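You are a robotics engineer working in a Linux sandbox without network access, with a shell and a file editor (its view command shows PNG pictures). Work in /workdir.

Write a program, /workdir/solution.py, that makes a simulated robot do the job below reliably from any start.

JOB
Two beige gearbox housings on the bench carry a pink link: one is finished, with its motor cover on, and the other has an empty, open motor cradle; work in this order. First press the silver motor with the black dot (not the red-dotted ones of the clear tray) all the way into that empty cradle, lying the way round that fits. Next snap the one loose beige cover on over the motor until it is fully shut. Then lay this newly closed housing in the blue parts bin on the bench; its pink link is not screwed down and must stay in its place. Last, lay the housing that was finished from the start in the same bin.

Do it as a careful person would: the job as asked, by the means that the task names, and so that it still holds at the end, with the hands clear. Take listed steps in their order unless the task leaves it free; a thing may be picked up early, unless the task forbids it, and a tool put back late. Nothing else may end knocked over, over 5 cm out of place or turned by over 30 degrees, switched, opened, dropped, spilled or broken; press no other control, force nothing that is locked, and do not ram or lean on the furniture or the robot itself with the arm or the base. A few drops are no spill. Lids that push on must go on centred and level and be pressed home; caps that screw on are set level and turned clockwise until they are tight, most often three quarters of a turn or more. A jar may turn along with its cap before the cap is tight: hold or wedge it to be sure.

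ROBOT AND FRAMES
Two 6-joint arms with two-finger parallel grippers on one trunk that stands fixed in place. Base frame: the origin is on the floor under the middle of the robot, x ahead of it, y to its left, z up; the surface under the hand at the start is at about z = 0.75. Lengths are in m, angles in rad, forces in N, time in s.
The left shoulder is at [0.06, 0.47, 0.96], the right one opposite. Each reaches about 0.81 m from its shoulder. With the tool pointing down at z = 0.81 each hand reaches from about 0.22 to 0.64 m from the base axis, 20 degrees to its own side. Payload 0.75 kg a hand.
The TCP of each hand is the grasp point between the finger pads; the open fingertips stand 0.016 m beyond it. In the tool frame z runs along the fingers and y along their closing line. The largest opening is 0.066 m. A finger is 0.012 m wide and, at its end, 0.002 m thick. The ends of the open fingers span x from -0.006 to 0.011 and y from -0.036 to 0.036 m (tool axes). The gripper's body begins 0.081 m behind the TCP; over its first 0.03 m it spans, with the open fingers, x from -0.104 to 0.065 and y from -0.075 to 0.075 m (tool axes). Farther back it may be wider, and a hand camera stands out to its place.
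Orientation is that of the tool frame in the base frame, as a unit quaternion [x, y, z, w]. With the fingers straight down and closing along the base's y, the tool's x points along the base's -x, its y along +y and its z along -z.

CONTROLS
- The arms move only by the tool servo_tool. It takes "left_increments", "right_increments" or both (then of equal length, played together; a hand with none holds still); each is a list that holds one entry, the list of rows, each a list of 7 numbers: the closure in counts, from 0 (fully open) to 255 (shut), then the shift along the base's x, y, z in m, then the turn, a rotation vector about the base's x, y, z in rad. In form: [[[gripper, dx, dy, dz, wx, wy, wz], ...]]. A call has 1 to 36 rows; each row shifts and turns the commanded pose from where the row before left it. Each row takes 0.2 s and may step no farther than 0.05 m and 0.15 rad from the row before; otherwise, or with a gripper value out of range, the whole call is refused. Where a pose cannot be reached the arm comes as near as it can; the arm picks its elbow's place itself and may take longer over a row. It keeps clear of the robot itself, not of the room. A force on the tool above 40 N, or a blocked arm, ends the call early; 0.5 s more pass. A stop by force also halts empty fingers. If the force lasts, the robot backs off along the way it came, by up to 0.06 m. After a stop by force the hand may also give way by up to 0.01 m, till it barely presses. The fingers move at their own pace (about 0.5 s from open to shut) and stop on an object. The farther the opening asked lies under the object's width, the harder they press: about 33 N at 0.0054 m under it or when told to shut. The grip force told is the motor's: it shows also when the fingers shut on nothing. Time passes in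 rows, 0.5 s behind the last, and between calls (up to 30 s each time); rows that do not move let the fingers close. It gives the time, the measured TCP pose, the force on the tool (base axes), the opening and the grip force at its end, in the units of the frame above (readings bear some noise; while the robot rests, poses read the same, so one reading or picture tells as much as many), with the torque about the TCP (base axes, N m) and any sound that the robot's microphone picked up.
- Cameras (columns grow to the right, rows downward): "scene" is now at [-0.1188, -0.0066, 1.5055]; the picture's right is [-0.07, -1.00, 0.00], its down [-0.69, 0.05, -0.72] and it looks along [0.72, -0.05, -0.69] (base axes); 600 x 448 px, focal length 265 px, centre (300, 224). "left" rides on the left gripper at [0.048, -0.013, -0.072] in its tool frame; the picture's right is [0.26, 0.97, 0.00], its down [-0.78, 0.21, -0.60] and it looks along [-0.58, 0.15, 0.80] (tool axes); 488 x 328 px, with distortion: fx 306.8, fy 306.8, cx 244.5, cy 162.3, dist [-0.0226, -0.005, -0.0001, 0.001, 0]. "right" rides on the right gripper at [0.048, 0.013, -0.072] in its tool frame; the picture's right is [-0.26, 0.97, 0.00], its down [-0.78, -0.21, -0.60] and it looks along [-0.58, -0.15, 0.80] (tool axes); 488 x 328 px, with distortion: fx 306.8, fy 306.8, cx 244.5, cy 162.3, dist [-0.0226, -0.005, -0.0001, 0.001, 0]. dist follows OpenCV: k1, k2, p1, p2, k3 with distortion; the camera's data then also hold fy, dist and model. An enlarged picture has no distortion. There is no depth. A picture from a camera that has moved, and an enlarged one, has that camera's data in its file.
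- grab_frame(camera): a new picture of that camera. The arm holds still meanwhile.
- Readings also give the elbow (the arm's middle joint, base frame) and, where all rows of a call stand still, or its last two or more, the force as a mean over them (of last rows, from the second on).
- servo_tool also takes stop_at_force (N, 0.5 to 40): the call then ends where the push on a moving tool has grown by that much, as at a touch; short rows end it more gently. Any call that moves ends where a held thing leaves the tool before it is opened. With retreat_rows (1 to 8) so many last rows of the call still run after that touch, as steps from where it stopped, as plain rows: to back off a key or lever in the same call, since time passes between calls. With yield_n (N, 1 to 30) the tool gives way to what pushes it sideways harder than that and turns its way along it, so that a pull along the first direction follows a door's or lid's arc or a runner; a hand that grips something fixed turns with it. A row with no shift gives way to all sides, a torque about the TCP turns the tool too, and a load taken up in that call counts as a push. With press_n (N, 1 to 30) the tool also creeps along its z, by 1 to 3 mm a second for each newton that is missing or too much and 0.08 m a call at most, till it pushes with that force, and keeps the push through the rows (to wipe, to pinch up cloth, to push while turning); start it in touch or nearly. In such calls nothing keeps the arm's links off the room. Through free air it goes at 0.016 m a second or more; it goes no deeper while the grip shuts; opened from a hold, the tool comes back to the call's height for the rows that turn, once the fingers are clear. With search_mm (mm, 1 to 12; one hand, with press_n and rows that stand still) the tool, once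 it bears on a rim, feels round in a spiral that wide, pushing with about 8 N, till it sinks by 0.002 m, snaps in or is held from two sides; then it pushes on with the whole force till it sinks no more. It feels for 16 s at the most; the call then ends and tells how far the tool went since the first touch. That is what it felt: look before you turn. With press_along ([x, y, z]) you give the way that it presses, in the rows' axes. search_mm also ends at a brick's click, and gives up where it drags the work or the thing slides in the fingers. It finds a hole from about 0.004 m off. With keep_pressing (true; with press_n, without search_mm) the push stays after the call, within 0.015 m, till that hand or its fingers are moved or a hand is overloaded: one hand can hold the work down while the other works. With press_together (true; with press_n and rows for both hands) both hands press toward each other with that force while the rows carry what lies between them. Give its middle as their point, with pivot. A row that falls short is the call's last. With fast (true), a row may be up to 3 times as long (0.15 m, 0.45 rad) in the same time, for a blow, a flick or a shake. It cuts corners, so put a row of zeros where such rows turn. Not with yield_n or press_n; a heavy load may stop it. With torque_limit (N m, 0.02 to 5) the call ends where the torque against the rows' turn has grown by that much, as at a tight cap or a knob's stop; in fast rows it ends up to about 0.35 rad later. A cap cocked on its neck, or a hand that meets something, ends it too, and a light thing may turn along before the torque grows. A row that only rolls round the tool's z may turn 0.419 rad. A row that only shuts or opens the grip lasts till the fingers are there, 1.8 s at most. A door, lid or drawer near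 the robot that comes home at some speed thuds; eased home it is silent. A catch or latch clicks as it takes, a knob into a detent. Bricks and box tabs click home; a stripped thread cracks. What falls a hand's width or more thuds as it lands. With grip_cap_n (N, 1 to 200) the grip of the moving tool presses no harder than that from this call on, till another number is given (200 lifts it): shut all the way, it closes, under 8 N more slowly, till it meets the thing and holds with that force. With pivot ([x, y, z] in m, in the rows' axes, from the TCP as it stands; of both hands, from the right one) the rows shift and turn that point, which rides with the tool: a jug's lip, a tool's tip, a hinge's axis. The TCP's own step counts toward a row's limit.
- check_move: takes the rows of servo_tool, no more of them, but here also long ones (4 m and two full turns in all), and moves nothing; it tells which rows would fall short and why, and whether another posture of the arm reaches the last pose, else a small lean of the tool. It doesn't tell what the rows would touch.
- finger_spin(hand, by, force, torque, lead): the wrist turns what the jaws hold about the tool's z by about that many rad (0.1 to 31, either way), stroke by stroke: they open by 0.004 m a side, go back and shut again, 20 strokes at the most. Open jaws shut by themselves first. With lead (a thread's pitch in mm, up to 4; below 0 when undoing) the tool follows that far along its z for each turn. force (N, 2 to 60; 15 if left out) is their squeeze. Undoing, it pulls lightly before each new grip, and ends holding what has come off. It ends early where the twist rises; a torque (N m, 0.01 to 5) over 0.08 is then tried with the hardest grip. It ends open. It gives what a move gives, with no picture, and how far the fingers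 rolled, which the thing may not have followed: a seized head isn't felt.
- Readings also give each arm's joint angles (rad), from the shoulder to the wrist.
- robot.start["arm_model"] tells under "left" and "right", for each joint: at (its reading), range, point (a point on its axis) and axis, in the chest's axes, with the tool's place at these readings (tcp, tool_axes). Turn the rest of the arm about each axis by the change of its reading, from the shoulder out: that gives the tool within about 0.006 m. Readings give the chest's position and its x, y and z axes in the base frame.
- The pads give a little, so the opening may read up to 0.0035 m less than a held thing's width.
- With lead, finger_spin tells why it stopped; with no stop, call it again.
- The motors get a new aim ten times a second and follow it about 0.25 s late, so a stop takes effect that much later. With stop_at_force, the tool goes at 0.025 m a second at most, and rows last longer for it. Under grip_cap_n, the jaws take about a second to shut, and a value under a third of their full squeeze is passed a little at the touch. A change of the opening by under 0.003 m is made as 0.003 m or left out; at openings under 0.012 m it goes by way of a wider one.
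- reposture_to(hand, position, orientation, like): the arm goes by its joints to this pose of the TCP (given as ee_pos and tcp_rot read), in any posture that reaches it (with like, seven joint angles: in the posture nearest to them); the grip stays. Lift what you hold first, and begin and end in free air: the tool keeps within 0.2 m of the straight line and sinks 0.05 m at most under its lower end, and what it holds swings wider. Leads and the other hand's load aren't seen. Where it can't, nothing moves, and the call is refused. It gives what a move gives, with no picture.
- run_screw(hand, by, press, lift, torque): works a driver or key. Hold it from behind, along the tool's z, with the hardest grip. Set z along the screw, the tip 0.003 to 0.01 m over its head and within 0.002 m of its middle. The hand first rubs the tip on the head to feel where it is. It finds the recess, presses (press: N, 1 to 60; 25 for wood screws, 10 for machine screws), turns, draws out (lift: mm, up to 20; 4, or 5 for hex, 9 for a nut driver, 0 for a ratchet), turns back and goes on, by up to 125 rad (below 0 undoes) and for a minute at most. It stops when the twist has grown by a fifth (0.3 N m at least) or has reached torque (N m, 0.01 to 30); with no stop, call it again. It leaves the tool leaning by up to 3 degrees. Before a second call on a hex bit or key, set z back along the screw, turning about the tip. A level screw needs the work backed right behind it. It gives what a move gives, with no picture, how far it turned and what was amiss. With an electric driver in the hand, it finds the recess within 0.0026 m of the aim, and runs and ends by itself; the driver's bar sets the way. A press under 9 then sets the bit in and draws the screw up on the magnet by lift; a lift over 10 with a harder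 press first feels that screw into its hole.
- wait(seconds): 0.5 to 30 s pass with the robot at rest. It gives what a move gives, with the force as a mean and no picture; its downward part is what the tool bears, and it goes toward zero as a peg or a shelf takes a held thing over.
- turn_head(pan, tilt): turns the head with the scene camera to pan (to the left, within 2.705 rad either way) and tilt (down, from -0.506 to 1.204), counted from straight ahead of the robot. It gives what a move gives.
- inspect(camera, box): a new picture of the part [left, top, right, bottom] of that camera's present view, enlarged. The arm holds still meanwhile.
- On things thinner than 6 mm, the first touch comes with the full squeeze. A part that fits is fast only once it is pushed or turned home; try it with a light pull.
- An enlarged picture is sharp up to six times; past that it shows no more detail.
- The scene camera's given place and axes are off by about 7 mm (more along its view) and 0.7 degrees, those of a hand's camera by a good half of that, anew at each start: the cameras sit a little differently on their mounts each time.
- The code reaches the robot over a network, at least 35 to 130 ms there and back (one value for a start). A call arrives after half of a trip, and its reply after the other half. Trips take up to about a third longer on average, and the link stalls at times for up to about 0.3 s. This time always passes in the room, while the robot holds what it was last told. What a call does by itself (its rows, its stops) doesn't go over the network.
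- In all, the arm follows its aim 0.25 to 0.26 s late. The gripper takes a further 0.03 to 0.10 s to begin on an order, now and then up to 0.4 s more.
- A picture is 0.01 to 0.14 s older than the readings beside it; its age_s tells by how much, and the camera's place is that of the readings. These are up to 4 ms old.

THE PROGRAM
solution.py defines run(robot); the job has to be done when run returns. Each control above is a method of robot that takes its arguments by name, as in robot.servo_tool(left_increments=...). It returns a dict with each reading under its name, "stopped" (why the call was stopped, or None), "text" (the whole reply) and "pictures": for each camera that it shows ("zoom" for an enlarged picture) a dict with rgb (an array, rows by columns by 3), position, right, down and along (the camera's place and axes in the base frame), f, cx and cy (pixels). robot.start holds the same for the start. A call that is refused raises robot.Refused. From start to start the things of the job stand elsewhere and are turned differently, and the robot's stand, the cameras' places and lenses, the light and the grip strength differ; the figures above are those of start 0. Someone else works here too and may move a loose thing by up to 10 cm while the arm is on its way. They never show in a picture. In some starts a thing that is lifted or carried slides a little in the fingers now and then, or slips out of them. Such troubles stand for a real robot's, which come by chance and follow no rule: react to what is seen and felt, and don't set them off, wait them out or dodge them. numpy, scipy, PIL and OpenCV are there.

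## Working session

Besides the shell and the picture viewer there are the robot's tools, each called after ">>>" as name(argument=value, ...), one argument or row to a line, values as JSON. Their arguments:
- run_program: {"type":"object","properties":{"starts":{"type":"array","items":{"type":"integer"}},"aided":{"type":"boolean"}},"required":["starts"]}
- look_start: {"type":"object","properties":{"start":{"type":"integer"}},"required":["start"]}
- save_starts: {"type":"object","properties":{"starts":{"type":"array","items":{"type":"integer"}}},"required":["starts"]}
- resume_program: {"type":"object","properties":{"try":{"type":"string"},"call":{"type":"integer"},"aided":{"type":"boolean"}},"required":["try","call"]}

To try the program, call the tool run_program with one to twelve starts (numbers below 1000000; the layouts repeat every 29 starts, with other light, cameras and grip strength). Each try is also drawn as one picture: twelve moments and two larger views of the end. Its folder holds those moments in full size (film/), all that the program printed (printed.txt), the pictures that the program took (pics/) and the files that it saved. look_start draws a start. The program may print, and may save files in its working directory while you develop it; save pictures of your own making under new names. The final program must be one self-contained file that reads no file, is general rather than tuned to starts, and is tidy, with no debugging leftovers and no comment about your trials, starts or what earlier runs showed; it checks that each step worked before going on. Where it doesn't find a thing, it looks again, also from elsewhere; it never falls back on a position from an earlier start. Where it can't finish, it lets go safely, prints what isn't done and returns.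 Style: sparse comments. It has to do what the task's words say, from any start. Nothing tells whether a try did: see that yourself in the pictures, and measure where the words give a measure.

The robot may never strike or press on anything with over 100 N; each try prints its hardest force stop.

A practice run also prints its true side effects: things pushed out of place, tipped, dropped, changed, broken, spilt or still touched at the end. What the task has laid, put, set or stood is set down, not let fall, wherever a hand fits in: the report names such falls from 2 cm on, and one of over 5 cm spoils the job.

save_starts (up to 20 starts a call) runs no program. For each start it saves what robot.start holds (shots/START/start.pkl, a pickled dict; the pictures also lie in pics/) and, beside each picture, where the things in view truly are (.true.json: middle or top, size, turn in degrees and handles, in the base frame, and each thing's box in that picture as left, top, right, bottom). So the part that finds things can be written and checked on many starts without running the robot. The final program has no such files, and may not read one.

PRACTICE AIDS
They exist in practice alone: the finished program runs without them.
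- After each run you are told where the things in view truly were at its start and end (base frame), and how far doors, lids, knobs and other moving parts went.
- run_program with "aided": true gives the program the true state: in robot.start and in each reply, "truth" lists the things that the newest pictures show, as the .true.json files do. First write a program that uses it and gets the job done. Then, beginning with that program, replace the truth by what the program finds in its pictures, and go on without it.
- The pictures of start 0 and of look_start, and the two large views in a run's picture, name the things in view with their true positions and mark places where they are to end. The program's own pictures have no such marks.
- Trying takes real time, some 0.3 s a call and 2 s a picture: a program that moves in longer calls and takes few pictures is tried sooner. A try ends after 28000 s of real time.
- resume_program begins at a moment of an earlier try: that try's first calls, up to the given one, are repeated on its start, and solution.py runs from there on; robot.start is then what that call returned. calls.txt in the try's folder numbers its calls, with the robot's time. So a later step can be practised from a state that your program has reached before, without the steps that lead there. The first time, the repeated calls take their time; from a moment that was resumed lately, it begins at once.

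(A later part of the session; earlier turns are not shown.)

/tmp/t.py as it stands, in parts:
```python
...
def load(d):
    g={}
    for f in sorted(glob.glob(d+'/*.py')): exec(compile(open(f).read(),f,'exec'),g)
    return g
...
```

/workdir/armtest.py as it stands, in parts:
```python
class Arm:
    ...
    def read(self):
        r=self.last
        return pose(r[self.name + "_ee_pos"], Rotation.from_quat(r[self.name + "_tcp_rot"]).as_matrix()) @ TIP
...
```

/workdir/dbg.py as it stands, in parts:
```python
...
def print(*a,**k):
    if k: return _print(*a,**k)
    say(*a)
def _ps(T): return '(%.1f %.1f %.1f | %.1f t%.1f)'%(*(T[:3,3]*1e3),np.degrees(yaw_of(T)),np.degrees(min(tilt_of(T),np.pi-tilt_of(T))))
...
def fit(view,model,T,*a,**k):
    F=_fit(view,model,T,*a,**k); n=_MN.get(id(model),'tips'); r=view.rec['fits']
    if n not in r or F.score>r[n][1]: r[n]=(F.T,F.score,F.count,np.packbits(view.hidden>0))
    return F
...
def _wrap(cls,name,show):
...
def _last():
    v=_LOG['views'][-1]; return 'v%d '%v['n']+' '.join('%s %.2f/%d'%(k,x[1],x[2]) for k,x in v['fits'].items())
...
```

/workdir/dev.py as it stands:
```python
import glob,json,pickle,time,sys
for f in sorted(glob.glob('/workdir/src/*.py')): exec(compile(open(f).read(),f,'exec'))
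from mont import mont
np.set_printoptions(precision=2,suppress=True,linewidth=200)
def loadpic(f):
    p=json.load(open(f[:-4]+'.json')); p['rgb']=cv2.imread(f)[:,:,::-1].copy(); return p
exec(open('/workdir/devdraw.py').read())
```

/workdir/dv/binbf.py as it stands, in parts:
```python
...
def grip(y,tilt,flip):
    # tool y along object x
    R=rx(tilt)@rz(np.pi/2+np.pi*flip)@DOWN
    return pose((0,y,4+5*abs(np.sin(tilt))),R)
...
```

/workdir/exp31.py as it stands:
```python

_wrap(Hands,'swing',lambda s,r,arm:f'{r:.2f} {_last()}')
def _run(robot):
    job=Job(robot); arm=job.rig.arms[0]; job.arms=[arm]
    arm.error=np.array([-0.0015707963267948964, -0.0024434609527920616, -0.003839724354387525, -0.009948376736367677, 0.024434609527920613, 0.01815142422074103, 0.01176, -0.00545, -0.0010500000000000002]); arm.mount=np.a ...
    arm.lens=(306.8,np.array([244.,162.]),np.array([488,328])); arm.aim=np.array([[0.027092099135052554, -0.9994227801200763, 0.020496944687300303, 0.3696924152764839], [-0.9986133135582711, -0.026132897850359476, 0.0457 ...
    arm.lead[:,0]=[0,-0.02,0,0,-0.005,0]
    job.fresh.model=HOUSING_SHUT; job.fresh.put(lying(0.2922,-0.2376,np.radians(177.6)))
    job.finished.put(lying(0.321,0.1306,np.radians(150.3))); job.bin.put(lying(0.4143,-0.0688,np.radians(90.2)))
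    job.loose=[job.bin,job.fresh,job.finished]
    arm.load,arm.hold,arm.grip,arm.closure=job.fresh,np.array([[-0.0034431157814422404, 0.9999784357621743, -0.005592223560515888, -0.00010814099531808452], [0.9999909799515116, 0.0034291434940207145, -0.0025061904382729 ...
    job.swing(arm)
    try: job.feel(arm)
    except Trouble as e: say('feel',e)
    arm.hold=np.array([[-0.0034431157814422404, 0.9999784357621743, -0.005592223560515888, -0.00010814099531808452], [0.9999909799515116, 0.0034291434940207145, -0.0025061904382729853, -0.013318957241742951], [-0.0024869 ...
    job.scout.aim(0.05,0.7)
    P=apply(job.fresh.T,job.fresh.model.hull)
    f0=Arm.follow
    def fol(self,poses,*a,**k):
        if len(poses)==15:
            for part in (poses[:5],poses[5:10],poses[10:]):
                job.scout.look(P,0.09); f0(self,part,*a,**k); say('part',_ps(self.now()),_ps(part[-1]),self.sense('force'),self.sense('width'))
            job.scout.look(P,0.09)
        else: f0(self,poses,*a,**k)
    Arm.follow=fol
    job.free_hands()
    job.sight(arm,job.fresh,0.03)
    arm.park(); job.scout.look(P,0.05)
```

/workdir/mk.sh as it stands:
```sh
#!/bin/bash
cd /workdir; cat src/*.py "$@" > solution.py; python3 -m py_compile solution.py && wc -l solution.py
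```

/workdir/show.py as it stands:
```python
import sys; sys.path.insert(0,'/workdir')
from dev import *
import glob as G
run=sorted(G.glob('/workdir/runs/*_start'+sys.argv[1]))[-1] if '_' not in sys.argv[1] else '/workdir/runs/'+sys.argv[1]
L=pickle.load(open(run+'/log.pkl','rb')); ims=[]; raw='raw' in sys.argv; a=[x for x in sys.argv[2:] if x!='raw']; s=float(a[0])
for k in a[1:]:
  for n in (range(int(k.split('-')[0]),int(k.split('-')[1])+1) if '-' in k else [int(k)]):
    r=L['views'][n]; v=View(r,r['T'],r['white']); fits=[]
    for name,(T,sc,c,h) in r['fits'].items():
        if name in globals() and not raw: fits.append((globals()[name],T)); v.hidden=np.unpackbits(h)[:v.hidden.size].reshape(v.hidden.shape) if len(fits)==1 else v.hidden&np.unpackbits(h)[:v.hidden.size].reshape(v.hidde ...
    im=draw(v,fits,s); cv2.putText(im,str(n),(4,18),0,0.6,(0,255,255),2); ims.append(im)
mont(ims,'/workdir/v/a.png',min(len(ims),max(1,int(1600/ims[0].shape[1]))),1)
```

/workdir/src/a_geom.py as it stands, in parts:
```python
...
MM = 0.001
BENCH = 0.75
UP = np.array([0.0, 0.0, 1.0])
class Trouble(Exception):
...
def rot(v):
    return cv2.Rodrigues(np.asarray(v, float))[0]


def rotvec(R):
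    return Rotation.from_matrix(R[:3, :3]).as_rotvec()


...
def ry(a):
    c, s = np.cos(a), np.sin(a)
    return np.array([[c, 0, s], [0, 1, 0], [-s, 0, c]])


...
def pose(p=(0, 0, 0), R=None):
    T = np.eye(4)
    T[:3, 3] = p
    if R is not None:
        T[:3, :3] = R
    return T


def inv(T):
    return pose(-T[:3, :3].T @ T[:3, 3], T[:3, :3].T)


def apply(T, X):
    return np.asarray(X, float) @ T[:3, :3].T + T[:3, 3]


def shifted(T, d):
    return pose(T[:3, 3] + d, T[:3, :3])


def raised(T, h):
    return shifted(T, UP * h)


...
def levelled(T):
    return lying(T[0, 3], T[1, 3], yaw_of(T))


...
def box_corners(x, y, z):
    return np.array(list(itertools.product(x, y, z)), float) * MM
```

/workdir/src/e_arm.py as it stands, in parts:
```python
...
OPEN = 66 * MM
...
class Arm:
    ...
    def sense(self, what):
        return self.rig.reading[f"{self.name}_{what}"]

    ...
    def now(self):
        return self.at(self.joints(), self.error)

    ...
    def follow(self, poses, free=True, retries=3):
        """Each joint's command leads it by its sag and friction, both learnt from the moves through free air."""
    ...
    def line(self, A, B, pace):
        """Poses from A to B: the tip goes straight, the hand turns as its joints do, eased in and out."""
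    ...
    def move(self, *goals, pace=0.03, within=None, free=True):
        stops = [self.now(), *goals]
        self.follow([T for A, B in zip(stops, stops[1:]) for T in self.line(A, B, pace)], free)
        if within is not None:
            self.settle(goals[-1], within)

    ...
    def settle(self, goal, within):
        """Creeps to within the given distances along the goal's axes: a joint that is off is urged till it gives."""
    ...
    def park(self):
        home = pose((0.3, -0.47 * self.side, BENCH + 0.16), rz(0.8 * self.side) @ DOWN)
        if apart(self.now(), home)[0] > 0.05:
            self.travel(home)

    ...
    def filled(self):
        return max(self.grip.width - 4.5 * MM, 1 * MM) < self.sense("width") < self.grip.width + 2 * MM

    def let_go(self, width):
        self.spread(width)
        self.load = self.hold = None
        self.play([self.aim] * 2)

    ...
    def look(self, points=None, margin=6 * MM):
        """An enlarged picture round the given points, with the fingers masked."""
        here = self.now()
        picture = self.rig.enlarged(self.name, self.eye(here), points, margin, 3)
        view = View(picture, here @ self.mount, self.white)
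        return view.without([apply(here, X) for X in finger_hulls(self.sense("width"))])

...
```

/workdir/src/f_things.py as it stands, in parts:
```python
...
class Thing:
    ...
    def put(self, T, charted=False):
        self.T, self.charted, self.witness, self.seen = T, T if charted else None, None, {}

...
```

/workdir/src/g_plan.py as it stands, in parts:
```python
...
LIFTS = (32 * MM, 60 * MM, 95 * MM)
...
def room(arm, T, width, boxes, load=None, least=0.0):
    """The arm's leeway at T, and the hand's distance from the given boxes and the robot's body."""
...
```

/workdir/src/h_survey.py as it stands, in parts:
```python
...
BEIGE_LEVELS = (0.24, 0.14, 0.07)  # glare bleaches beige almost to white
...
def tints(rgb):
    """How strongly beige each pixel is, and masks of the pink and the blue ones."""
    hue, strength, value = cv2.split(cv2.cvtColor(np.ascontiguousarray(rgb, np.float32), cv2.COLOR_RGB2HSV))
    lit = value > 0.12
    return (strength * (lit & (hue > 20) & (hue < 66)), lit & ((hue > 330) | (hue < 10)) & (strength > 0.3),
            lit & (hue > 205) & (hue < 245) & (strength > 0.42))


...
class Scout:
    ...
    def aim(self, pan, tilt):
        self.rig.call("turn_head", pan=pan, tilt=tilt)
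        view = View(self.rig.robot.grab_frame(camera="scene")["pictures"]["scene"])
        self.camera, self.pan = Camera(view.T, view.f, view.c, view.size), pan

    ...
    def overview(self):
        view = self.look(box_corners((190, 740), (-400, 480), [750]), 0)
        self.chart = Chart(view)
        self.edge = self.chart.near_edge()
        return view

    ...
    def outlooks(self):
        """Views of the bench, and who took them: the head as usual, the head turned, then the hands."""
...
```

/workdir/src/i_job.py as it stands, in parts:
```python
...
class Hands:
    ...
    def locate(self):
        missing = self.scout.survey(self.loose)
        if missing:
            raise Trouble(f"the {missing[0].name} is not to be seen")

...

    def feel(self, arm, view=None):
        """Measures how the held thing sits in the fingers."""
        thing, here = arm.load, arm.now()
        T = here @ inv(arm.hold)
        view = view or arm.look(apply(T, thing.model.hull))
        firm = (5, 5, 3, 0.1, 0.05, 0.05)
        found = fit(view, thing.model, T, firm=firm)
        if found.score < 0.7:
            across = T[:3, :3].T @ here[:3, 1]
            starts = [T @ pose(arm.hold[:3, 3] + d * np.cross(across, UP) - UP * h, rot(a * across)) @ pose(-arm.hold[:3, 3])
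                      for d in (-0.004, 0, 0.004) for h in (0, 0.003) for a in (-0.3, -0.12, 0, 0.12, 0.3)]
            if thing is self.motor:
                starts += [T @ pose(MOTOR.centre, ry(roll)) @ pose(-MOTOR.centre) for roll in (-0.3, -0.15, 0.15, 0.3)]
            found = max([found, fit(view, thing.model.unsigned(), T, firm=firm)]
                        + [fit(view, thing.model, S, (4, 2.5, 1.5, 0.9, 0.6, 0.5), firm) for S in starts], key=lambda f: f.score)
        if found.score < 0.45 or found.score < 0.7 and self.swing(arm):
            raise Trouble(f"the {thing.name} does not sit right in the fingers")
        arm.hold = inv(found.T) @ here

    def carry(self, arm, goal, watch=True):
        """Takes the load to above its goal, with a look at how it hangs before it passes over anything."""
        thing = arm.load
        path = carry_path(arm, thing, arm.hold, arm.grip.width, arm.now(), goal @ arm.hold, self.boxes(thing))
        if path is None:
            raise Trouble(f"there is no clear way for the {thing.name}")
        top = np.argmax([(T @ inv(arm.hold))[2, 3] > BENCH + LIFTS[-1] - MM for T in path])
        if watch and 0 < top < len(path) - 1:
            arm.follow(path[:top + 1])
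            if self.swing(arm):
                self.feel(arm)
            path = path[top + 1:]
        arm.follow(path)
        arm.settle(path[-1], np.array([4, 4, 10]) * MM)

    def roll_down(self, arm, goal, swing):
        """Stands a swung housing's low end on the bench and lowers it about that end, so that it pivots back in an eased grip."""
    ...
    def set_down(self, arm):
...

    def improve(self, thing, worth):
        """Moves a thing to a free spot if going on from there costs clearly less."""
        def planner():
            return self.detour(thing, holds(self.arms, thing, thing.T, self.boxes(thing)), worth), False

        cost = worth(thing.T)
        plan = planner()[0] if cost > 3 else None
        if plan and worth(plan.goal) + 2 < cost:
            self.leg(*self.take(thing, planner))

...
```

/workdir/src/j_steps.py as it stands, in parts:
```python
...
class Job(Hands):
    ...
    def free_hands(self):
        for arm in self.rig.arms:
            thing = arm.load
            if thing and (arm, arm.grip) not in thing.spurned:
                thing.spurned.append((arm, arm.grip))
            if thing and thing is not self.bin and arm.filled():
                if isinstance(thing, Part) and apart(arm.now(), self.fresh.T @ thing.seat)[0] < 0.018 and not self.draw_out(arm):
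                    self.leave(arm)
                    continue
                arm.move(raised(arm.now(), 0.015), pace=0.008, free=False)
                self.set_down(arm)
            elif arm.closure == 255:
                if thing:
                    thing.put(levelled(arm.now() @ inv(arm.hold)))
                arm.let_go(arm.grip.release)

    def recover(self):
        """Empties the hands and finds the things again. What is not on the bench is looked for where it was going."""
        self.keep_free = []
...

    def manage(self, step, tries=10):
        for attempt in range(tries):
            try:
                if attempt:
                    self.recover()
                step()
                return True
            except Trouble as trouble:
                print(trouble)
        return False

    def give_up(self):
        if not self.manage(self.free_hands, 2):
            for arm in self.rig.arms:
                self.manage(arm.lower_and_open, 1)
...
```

View /workdir/v/a.png

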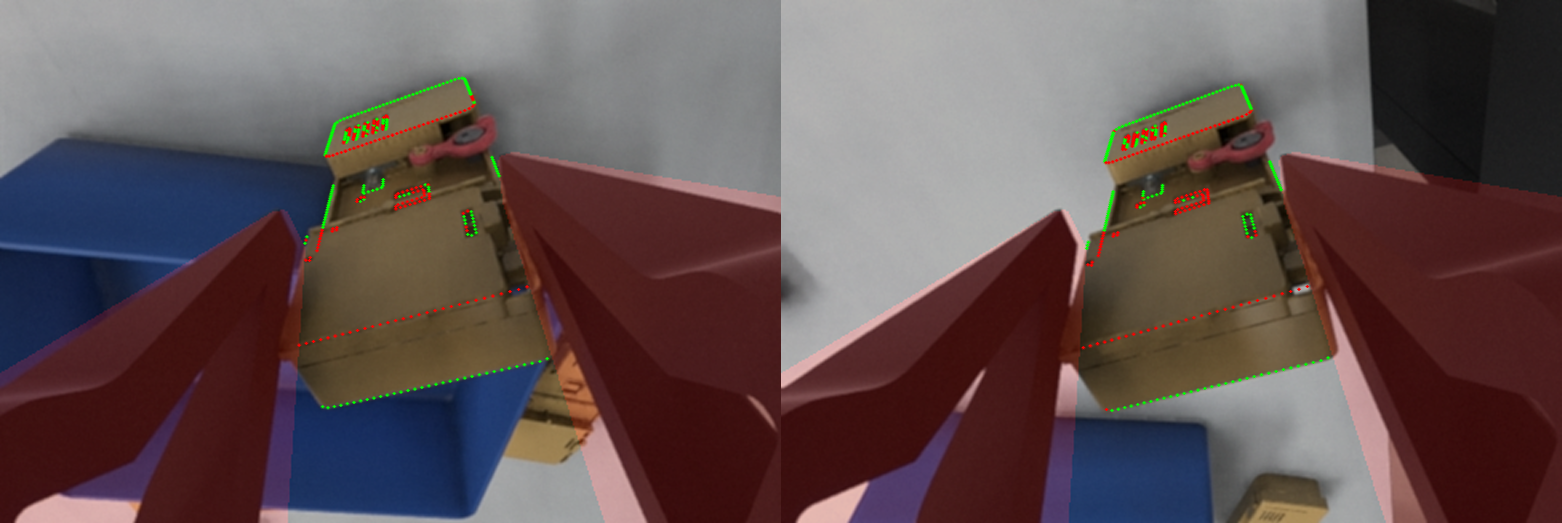

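```bash
cd /workdir; python3 - <<'EOF'
import pickle,numpy as np,glob
L=pickle.load(open('runs/052_start709/log.pkl','rb'))
C=L['calls']
for i,(c,k,r,a) in enumerate(C):
    if 365<r['time']<385:
        rows=k.get('right_increments') or k.get('left_increments')
        print(i,c,len(rows[0]) if rows else '', 'R' if 'right_increments' in k else 'L',r['time'],r['right_ee_pos'],r['right_width'],r['right_force'],r.get('heard'),r['stopped'])
EOF
grep -n "take housing\|take finished" runs/052_*/log.txt | cut -c1-110 | head -30; sed -n '255,266p' runs/052_start709/calls.txt | cut -c1-160; cat src/a_geom.py | sed -n 1,103p
```

```text
179 servo_tool 4 R 365.2 [0.2789, -0.2147, 0.7906] 0.0654 [-1.5, -0.6, -1.2] None None
180 servo_tool 2 R 366.2 [0.2792, -0.2149, 0.7908] 0.0654 [0.8, 2.5, -7.1] None None
181 servo_tool 2 R 367.2 [0.2801, -0.2144, 0.7912] 0.0654 [1.7, 0.7, -3.6] None None
182 servo_tool 2 R 368.1 [0.2801, -0.2146, 0.7913] 0.0654 [-1.5, -0.8, -3.0] None None
183 servo_tool 5 R 369.9 [0.2796, -0.2175, 0.7695] 0.0654 [-1.5, -4.5, -2.6] None None
184 servo_tool 2 R 370.9 [0.2795, -0.216, 0.7701] 0.0654 [-2.7, -3.6, -2.2] None None
185 servo_tool 2 R 371.8 [0.2798, -0.2157, 0.7703] 0.0654 [-3.8, -4.3, -2.5] None None
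186 servo_tool 2 R 372.8 [0.281, -0.2145, 0.7709] 0.0654 [-4.1, -5.7, -1.4] None None
187 servo_tool 2 R 373.8 [0.2812, -0.2142, 0.771] 0.0654 [-1.5, -1.4, -3.0] None None
188 servo_tool 4 R 375.3 [0.2814, -0.214, 0.7712] 0.0509 [-1.8, -2.7, 0.6] None None
189 servo_tool 17 R 379.3 [0.3687, -0.0502, 0.8627] 0.0485 [-2.5, -4.0, -0.9] None None
190 servo_tool 5 R 381.0 [0.3686, -0.0498, 0.8742] 0.0485 [0.9, 0.0, -2.6] None None
191 servo_tool 12 R 383.9 [0.2822, -0.21, 0.8683] 0.0483 [6.0, 5.8, -0.5] None None
runs/052_start523/log.txt:101: 282.6 take housing  width 0.0508 hold (0.4 -10.7 5.2 | 135.5 t0.1) cpu 9.6
runs/052_start523/log.txt:118: 325.8 take housing  width 0.0508 hold (-0.4 -11.8 4.0 | -16.8 t0.2) cpu 9.1
runs/052_start523/log.txt:135: 388.8 take housing  width 0.0511 hold (0.0 -9.6 3.6 | 89.2 t7.0) 
runs/052_start523/log.txt:149: 434.0 take finished width 0.0511 hold (0.7 -10.7 4.4 | -133.0 t0.2) 
runs/052_start554/log.txt:98: 316.4 take housing  width 0.0509 hold (-0.2 -11.4 4.4 | -58.6 t0.1) cpu 8.6
runs/052_start554/log.txt:115: 386.8 take housing  width 0.0509 hold (0.5 -11.2 5.7 | 91.6 t7.0) 
runs/052_start554/log.txt:129: 434.1 take finished width 0.0509 hold (2.0 -10.5 6.0 | -94.8 t14.3) 
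runs/052_start554/log.txt:146: 476.5 take finished width 0.0509 hold (0.4 -11.5 4.7 | 88.0 t6.9) cpu 14.1
runs/052_start554/log.txt:163: 523.8 take finished width 0.0509 hold (1.3 -10.7 5.5 | -93.2 t7.0) cpu 14.1
runs/052_start585/log.txt:114: 347.2 take housing  width 0.051 hold (-0.3 -11.0 4.3 | 91.0 t7.1) 
runs/052_start585/log.txt:128: 394.5 take finished width 0.051 hold (-0.0 -10.1 5.0 | 92.5 t6.8) 
runs/052_start616/log.txt:20:  92.3 take housing  width 0.051 hold (1.0 -12.4 5.2 | -83.8 t0.1) 
runs/052_start616/log.txt:132: 393.5 take housing  width 0.051 hold (0.5 -11.6 4.0 | 43.7 t0.2) cpu 8.8
runs/052_start616/log.txt:149: 456.8 take housing  width 0.051 hold (-0.1 -10.6 4.1 | -79.9 t0.1) 
runs/052_start616/log.txt:163: 506.9 take finished width 0.0512 hold (-0.3 -10.8 4.4 | 90.0 t13.8) 
runs/052_start647/log.txt:110: 326.3 take housing  width 0.051 hold (0.6 -10.9 4.2 | -97.6 t0.2) 
runs/052_start647/log.txt:124: 361.4 take finished width 0.051 hold (-1.0 -11.3 5.3 | -88.9 t7.0) 
runs/052_start678/log.txt:143: 403.7 take housing  width 0.051 hold (-0.5 -11.2 5.2 | -89.6 t14.1) 
runs/052_start678/log.txt:157: 448.6 take finished width 0.051 hold (0.4 -10.2 4.7 | 90.5 t6.8) 
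runs/052_start678/log.txt:174: 490.6 take finished width 0.051 hold (0.2 -11.3 4.2 | 89.0 t7.1) cpu 14.3
runs/052_start709/log.txt:21: 103.7 take housing  width 0.0509 hold (0.6 -12.1 5.1 | -93.3 t6.6) 
runs/052_start709/log.txt:136: 375.3 take housing  width 0.0509 hold (-0.7 -12.3 5.3 | 164.5 t0.4) 
runs/052_start740/log.txt:102: 317.7 take housing  width 0.051 hold (-0.4 -10.5 4.6 | -89.3 t6.9) 
runs/052_start740/log.txt:116: 364.9 take finished width 0.051 hold (0.7 -10.9 4.6 | 87.3 t0.3) 
255 369.9 s servo_tool
256 370.9 s servo_tool
257 371.8 s servo_tool
258 372.8 s servo_tool
259 373.8 s servo_tool
260 375.3 s servo_tool
261 379.3 s servo_tool
262 379.3 s inspect
263 381.0 s servo_tool
264 383.9 s servo_tool
265 385.1 s servo_tool
266 387.2 s servo_tool
import contextlib
import copy
import functools
import itertools

import cv2
import numpy as np
from scipy.optimize import least_squares
from scipy.spatial.transform import Rotation

MM = 0.001
BENCH = 0.75
UP = np.array([0.0, 0.0, 1.0])


class Trouble(Exception):
    pass


class Strain(Trouble):
    """With the elbow nearly stretched, the joints' friction alone can read as a level force that stops the arm."""


# ---------------------------------------------------------------- poses

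def rot(v):
    return cv2.Rodrigues(np.asarray(v, float))[0]


def rotvec(R):
    return Rotation.from_matrix(R[:3, :3]).as_rotvec()


def rx(a):
    c, s = np.cos(a), np.sin(a)
    return np.array([[1, 0, 0], [0, c, -s], [0, s, c]])


def ry(a):
    c, s = np.cos(a), np.sin(a)
    return np.array([[c, 0, s], [0, 1, 0], [-s, 0, c]])


def rz(a):
    c, s = np.cos(a), np.sin(a)
    return np.array([[c, -s, 0], [s, c, 0], [0, 0, 1]])


def pose(p=(0, 0, 0), R=None):
    T = np.eye(4)
    T[:3, 3] = p
    if R is not None:
        T[:3, :3] = R
    return T


def inv(T):
    return pose(-T[:3, :3].T @ T[:3, 3], T[:3, :3].T)


def apply(T, X):
    return np.asarray(X, float) @ T[:3, :3].T + T[:3, 3]


def shifted(T, d):
    return pose(T[:3, 3] + d, T[:3, :3])


def raised(T, h):
    return shifted(T, UP * h)


def lying(x, y, yaw):
    return pose((x, y, BENCH), rz(yaw))


def yaw_of(T):
    return np.arctan2(T[1, 0] - T[0, 1], T[0, 0] + T[1, 1])


def tilt_of(T):
    return np.arccos(np.clip(T[2, 2], -1, 1))


def levelled(T):
    return lying(T[0, 3], T[1, 3], yaw_of(T))


def norm(v):
    return float(np.linalg.norm(v))


def wrap(a):
    return (a + np.pi) % (2 * np.pi) - np.pi


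def frame(x, y, z):
    u, _, v = np.linalg.svd(np.column_stack([x, y, z]))
    return u @ v


def box_corners(x, y, z):
    return np.array(list(itertools.product(x, y, z)), float) * MM
```

```bash
cd /workdir; cp src_bak8/i_job.py src/i_job.py; python3 - <<'EOF'
import re
p='src/i_job.py'; s=open(p).read()
s=s.replace('''    def feel(self, arm, view=None):
''','''    def refit(self, arm):
        """Fits a held housing that has slid and swung between the fingers; its beige outline gives the first guesses."""
        here, view, model = arm.now(), arm.look(), arm.load.model
        beige, clear = tints(view.rgb)[0] > BEIGE_LEVELS[1], view.hidden == 0

        def overlap(T):
            mask = view.mask([apply(T, model.hull)]) > 0
            return (mask & beige)[clear].sum() / max(1, (mask | beige)[clear].sum())

        guesses = [here @ pose(np.array([x, 0, z]) * MM, ry(angle)) @ inv(arm.grip.G)
                   for x in range(-24, 25, 8) for z in range(-8, 25, 8) for angle in np.linspace(-1.8, 1.8, 25)]
        found = max((fit(view, model, T, (8, 6, 4, 2.5, 1.5, 0.9, 0.6, 0.5), (20, 20, 20, 0.3, 0.3, 0.1))
                     for T in sorted(guesses, key=overlap)[-80:]), key=lambda f: f.score)
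        if found.score > 0.42:
            arm.hold = inv(found.T) @ here

    def feel(self, arm, view=None):
''')
s=s.replace('''        arm.follow(path)
        arm.settle(path[-1], np.array([4, 4, 10]) * MM)
''','''        top = np.argmax([(T @ inv(arm.hold))[2, 3] > BENCH + LIFTS[-1] - MM for T in path])
        if 0 < top < len(path) - 1:
            width = arm.sense("width")
            arm.follow(path[:top + 1])
            if arm.sense("width") < width - 1 * MM:
                raise Trouble(f"the {thing.name} has slipped")
            path = path[top + 1:]
        arm.follow(path)
        arm.settle(path[-1], np.array([4, 4, 10]) * MM)
''')
s=s.replace('''    def improve(self, thing, worth):
''','''    def roll_down(self, arm):
        """Stands a dangling housing's low end on a free spot and lowers it about that end, so that it pivots back."""
        thing, hold, boxes, swing = arm.load, arm.hold, self.boxes(arm.load), arm.swing()
        axis, base = arm.grip.G[:3, 1], box_corners(*thing.bounds[:2], [0])
        foot = base[(base @ rot(-axis * swing / 2)[2]).argmin()]
        pivot = np.clip(apply(hold, -UP * 12 * MM), thing.model.hull.min(0), thing.model.hull.max(0))
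        spots = list(itertools.islice(self.spots(thing), 150))
        for lean, S in itertools.product(np.clip(swing, -0.7, 0.7) * np.array([1, 0.6, 0.2]), spots):
            stages = [S @ pose(foot, rot(axis * (lean - swing) * s)) @ pose(-foot) for s in np.linspace(1, 0, 14)]
            path = [shifted(stages[0] @ hold, apply(T - stages[0], pivot)) for T in stages]
            path = [raised(H, max(0, BENCH + 7 * MM - H[2, 3])) for H in path]
            high = [raised(H, BENCH + 0.19 - H[2, 3]) for H in (arm.now(), path[0])]
            if all(np.all(np.array(room(arm, H, OPEN, boxes)) > (0.1, 4 * MM)) for H in path[::-4] + high[1:]):
                arm.move(*high, raised(path[0], 0.015), pace=0.02, within=3 * MM)
                arm.follow(arm.line(arm.now(), path[0], 0.005) + path[1:], free=False)
                thing.put(S)
                arm.let_go(arm.grip.opening)
                return arm.move(raised(path[-1], 0.04), pace=0.012)
        raise Trouble(f"there is no place to put the {thing.name} down")

    def improve(self, thing, worth):
''')
open(p,'w').write(s)

p='src/e_arm.py'; s=open(p).read()
s=s.replace('''    def let_go(self, width):
''','''    def swing(self):
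        """How far the load has turned about the fingers' closing line."""
        return rotvec(inv(self.grip.G) @ self.hold)[1]

    def let_go(self, width):
''')
open(p,'w').write(s)

p='src/j_steps.py'; s=open(p).read()
s=s.replace('''            if thing and thing is not self.bin and arm.filled():
''','''            if thing and thing is not self.bin and arm.sense("width") > 0.6 * arm.grip.width:
''')
s=s.replace('''                arm.move(raised(arm.now(), 0.015), pace=0.008, free=False)
                self.set_down(arm)
''','''                arm.move(raised(arm.now(), 0.015), pace=0.008, free=False)
                if thing in (self.fresh, self.finished):
                    self.refit(arm)
                    if abs(arm.swing()) > 0.45:
                        self.bin_home = levelled(self.bin.T) if self.bin_home is None else self.bin_home
                        self.roll_down(arm)
                        continue
                self.set_down(arm)
''')
open(p,'w').write(s)

s=open('exp31.py').read()
a=s.index("    job.swing(arm)\n"); b=s.index("    job.scout.aim(0.05,0.7)")
s=s[:a]+s[b:]
s=s.replace("_wrap(Hands,'swing',lambda s,r,arm:f'{r:.2f} {_last()}')","_wrap(Hands,'refit',lambda s,r,arm:f'{arm.swing():.2f} {_ps(arm.hold)} {_last()}')")
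s=s.replace("if len(poses)==15:","if k.get('free') is False and len(poses)>14:").replace("(poses[:5],poses[5:10],poses[10:])","(poses[:-13],poses[-13:-7],poses[-7:])")
open('exp31.py','w').write(s)
EOF
./mk.sh dbg.py exp31.py; tail -22 exp31.py | cut -c1-200
```

```text
2082 solution.py
def _run(robot):
    job=Job(robot); arm=job.rig.arms[0]; job.arms=[arm]
    arm.error=np.array([-0.0015707963267948964, -0.0024434609527920616, -0.003839724354387525, -0.009948376736367677, 0.024434609527920613, 0.01815142422074103, 0.01176, -0.00545, -0.00105000000000000
    arm.lens=(306.8,np.array([244.,162.]),np.array([488,328])); arm.aim=np.array([[0.027092099135052554, -0.9994227801200763, 0.020496944687300303, 0.3696924152764839], [-0.9986133135582711, -0.026132
    arm.lead[:,0]=[0,-0.02,0,0,-0.005,0]
    job.fresh.model=HOUSING_SHUT; job.fresh.put(lying(0.2922,-0.2376,np.radians(177.6)))
    job.finished.put(lying(0.321,0.1306,np.radians(150.3))); job.bin.put(lying(0.4143,-0.0688,np.radians(90.2)))
    job.loose=[job.bin,job.fresh,job.finished]
    arm.load,arm.hold,arm.grip,arm.closure=job.fresh,np.array([[-0.0034431157814422404, 0.9999784357621743, -0.005592223560515888, -0.00010814099531808452], [0.9999909799515116, 0.0034291434940207145,
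    job.scout.aim(0.05,0.7)
    P=apply(job.fresh.T,job.fresh.model.hull)
    f0=Arm.follow
    def fol(self,poses,*a,**k):
        if k.get('free') is False and len(poses)>14:
            for part in (poses[:-13],poses[-13:-7],poses[-7:]):
                job.scout.look(P,0.09); f0(self,part,*a,**k); say('part',_ps(self.now()),_ps(part[-1]),self.sense('force'),self.sense('width'))
            job.scout.look(P,0.09)
        else: f0(self,poses,*a,**k)
    Arm.follow=fol
    job.free_hands()
    job.sight(arm,job.fresh,0.03)
    arm.park(); job.scout.look(P,0.05)
```

```bash
cd /workdir; python3 - <<'EOF'
p='src/i_job.py'; s=open(p).read()
s=s.replace("for T in sorted(guesses, key=overlap)[-80:]), key","for T in sorted(guesses, key=overlap)[-80:] + [here @ inv(arm.hold)]), key")
open(p,'w').write(s)
s=open('exp31.py').read()
s=s.replace("    job.scout.aim(0.05,0.7)\n","    job.scout.aim(0.05,0.7); job.rig.arms[1].park(); job.scout.overview(); job.scout.chart.odd[:]=False\n")
open('exp31.py','w').write(s)
EOF
./mk.sh dbg.py exp31.py
```

```text
2082 solution.py
```

>>> resume_program(
  try="052_start709",
  call=262,
)

```text
start 709: the program ran to its end; ended at 398 s after 13 calls; force stops 0; side effects: parts bin was pushed out of place; picture: runs/054_start709/film.png
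truly, at the start (base frame, m): black-dotted motor middle [0.373, -0.12, 0.757], turned -75.0 degrees; motor cradle of the housing with a loose link top [0.259, -0.24, 0.752], turned 128.0 degrees; housing with a loose link middle [0.278, -0.206, 0.761], turned 128.0 degrees; pin bin top [0.57, -0.06, 0.754], turned 90.0 degrees; closed motor housing middle [0.309, 0.141, 0.761], turned 150.0 degrees; motor cover middle [0.291, 0.104, 0.767], turned 150.0 degrees; motor cover middle [0.42, 0.05, 0.756], turned 90.0 degrees; reject dish middle [0.54, -0.215, 0.762], turned 90.0 degrees; marker pen middle [0.61, -0.22, 0.759], turned 102.0 degrees; bare housing middle [0.561, 0.196, 0.761], turned 81.0 degrees; parts scale middle [0.595, -0.42, 0.759], turned 90.0 degrees; pin bin middle [0.57, -0.06, 0.787], turned 90.0 degrees; parts scale tare button middle [0.681, -0.365, 0.769], slid to -0.0 (shut 0.0, open 0.002); toy motor middle [0.727, -0.244, 0.772], turned 91.0 degrees; toy motor middle [0.726, -0.219, 0.772], turned 92.0 degrees; toy motor middle [0.725, -0.194, 0.772], turned 91.0 degrees
truly, at the end (base frame, m): black-dotted motor middle [0.238, -0.262, 0.759], turned 84.0 degrees; motor cradle of the housing with a loose link top [0.238, -0.262, 0.752], turned 85.0 degrees; housing with a loose link middle [0.275, -0.25, 0.761], turned 85.0 degrees; pin bin top [0.444, 0.037, 0.754], turned 69.0 degrees; closed motor housing middle [0.309, 0.141, 0.761], turned 150.0 degrees; crank link middle [0.26, -0.234, 0.767], turned 84.0 degrees; motor cover middle [0.233, -0.248, 0.767], turned 85.0 degrees; reject dish middle [0.54, -0.215, 0.762], turned 90.0 degrees; pin bin middle [0.444, 0.037, 0.787], turned 69.0 degrees; marker pen middle [0.61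, -0.22, 0.759], turned 102.0 degrees; bare housing middle [0.559, 0.447, 0.761], turned 94.0 degrees; bare housing middle [0.564, 0.515, 0.761], turned 87.0 degrees; motor cover middle [0.291, 0.104, 0.767], turned 150.0 degrees; parts scale middle [0.595, -0.42, 0.759], turned 90.0 degrees; steel pin middle [0.585, 0.37, 0.755], turned 95.0 degrees; screw tray middle [0.615, 0.325, 0.758], turned 93.0 degrees
truly, parts that move: parts scale tare button slides from 0 (shut) to 2 (open) mm: -0 at the start, -0 to -0 on the way, -0 at the end
EXC <run_path>.Trouble: the right arm stopped: stopped in row 6 (right hand): the held thing left the tool; the commanded pose is now the measured one
```

```bash
cd /workdir; grep -v "^ *[~^]*$" runs/054_start709/log.txt | cut -c1-220 | head -20; python3 show.py 709 0.8 2-6
```

```text
 382.2 refit 1.59 (1.7 -32.8 27.2 | -84.5 t89.0) v2 HOUSING_SHUT 0.53/394 
 395.0 part (266.8 -246.3 839.5 | 6.3 t40.1) (267.6 -248.3 839.1 | 6.6 t40.2) [8.3, 4.6, -0.3] 0.0477
 397.2 !! stopped in row 6 (right hand): the held thing left the tool; the commanded pose is now the measured one []
 398.0 Traceback (most recent call last):
  File "solution.py", line 2047, in run
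    try: _run(robot)
  File "solution.py", line 2080, in _run
    job.free_hands()
  File "solution.py", line 1924, in free_hands
    self.roll_down(arm)
  File "solution.py", line 1488, in roll_down
    arm.follow(arm.line(arm.now(), path[0], 0.005) + path[1:], free=False)
  File "solution.py", line 2076, in fol
    job.scout.look(P,0.09); f0(self,part,*a,**k); say('part',_ps(self.now()),_ps(part[-1]),self.sense('force'),self.sense('width'))
  File "solution.py", line 603, in follow
    self.play([forward(a, self.side) for a in aims + aims[-1:] + [q + self.lead[:, 0]]])
  File "solution.py", line 591, in play
    raise (Strain if strained else Trouble)(f"the {self.name} arm stopped: {why}")
<run_path>.Trouble: the right arm stopped: stopped in row 6 (right hand): the held thing left the tool; the commanded pose is now the measured oneTraceback (most recent call last):
  File "/workdir/show.py", line 8, in <module>
    r=L['views'][n]; v=View(r,r['T'],r['white']); fits=[]
      ~~~~~~~~~~^^^
IndexError: list index out of range
```

View /workdir/v/a.png

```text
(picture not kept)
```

```bash
cd /workdir; python3 show.py 709 0.8 3-4 raw; ls runs/054_start709/film
```

```text
00_379s.png
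01_379s.png
02_379s.png
03_380s.png
04_380s.png
05_380s.png
06_380s.png
07_380s.png
08_380s.png
09_398s.png
10_398s.png
11_398s.png
```

View /workdir/v/a.png

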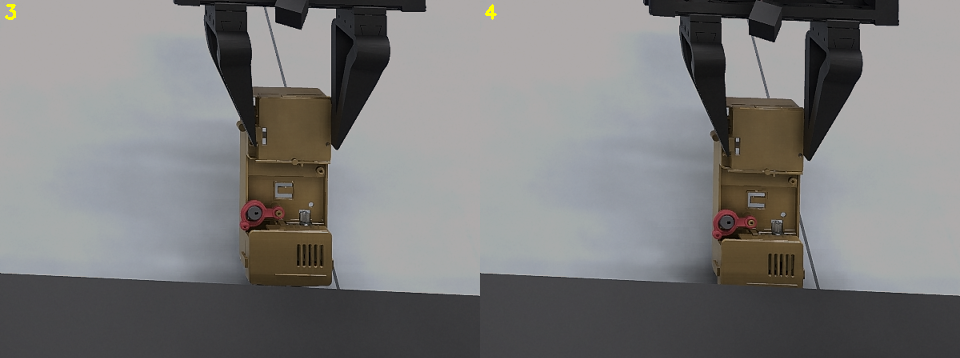

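```bash
cd /workdir; python3 - <<'EOF'
p='src/a_geom.py'; s=open(p).read()
s=s.replace('''class Strain(Trouble):
''','''class Lost(Trouble):
    """A thing is not seen from any of the outlooks."""


class Strain(Trouble):
''')
open(p,'w').write(s)
p='src/i_job.py'; s=open(p).read()
s=s.replace('raise Trouble(f"the {missing[0].name} is not to be seen")','raise Lost(f"the {missing[0].name} is not to be seen")')
open(p,'w').write(s)
p='src/j_steps.py'; s=open(p).read()
s=s.replace('''    def manage(self, step, tries=10):
        for attempt in range(tries):
''','''    def manage(self, step, tries=10):
        searches = 0
        for attempt in range(tries):
''')
s=s.replace('''                print(trouble)
        return False
''','''                print(trouble)
                searches += isinstance(trouble, Lost)
                if searches > 2:
                    break
        return False
''')
open(p,'w').write(s)
EOF
cat >> dbg.py <<'EOF'
_wrap(Hands,'refit',lambda s,r,arm:f'{arm.swing():.2f} {_ps(arm.hold)} {_last()}')
_wrap(Hands,'roll_down',lambda s,r,arm:'DONE')
EOF
./mk.sh dbg.py; cat sm.py | head -30
```

```text
2068 solution.py
import sys,re,glob,os
from dev import *
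ims=[]
for s in sys.argv[1:]:
    run=sorted(glob.glob('/workdir/runs/*_start'+s))[-1]; out=[]; prev=None; tk=[]
    if not os.path.exists(run+'/log.txt'): print('==',s,open(run+'/printed.txt').read()); continue
    for l in open(run+'/log.txt'):
        l=re.sub(r' +',' ',l.strip()).replace('[ ','[').replace('the housing with the loose link','FRESH'); w=l.split(' ')
        if len(w)<2 or not re.match(r'[\d.]+$',w[0]):
            if re.match(r'\w*(Error|Exception)',l) or 'solution.py' in l: out.append('   '+l[:150])
            continue
        k=w[1]; t=w[0].split('.')[0]
        if 'TROUBLE' in l:
            if prev is None or prev!=w[0]: out.append(f'\n  {t} {l[len(w[0])+1:][:110]}')
            prev=w[0]
        elif k=='take': out.append(f'{t}:T-{w[2][:3]}')
        elif k=='lay': out.append(f'L{w[2][0]}')
        elif k=='gauge' and 'MOTOR' in l:
            m=re.findall(r'-?\d+\.\d*',l[len(w[0]):])
            if float(m[2])<11 and abs(float(m[1]))<1.8: out.append('g(%s %s %s y%s)'%(m[0],m[1],m[2],m[5]))
        elif k=='tips': out.append('tips(%s %s %s)'%(w[2],w[3],w[5]))
        elif k=='let_go' and float(w[2])<0.0235: out.append('rel(%s %s)'%(w[2],w[4]))
        elif k=='draw_out': out.append('out' if w[2]=='True' else 'STUCK')
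        elif k=='examine':
            m=re.findall(r'-?\d+\.\d*',l[len(w[0]):]); c=re.findall(r'HOUSING_\w+ ([\d.]+/\d+)',l)
            out.append('ex-%s(%s %s %s p%s %s)'%(w[2][0],m[0],m[1],m[2],m[3],c[0] if c else ''))
        elif k=='!!' and 'heard' in l: out.append('<'+re.findall(r'heard: ([^\']*)',l)[0]+'>')
        elif k=='slide_bin': out.append('slide')
        elif k=='Not': out.append('\n  '+l[:100])
    print('==',s,t,'s:',' '.join(out))
```

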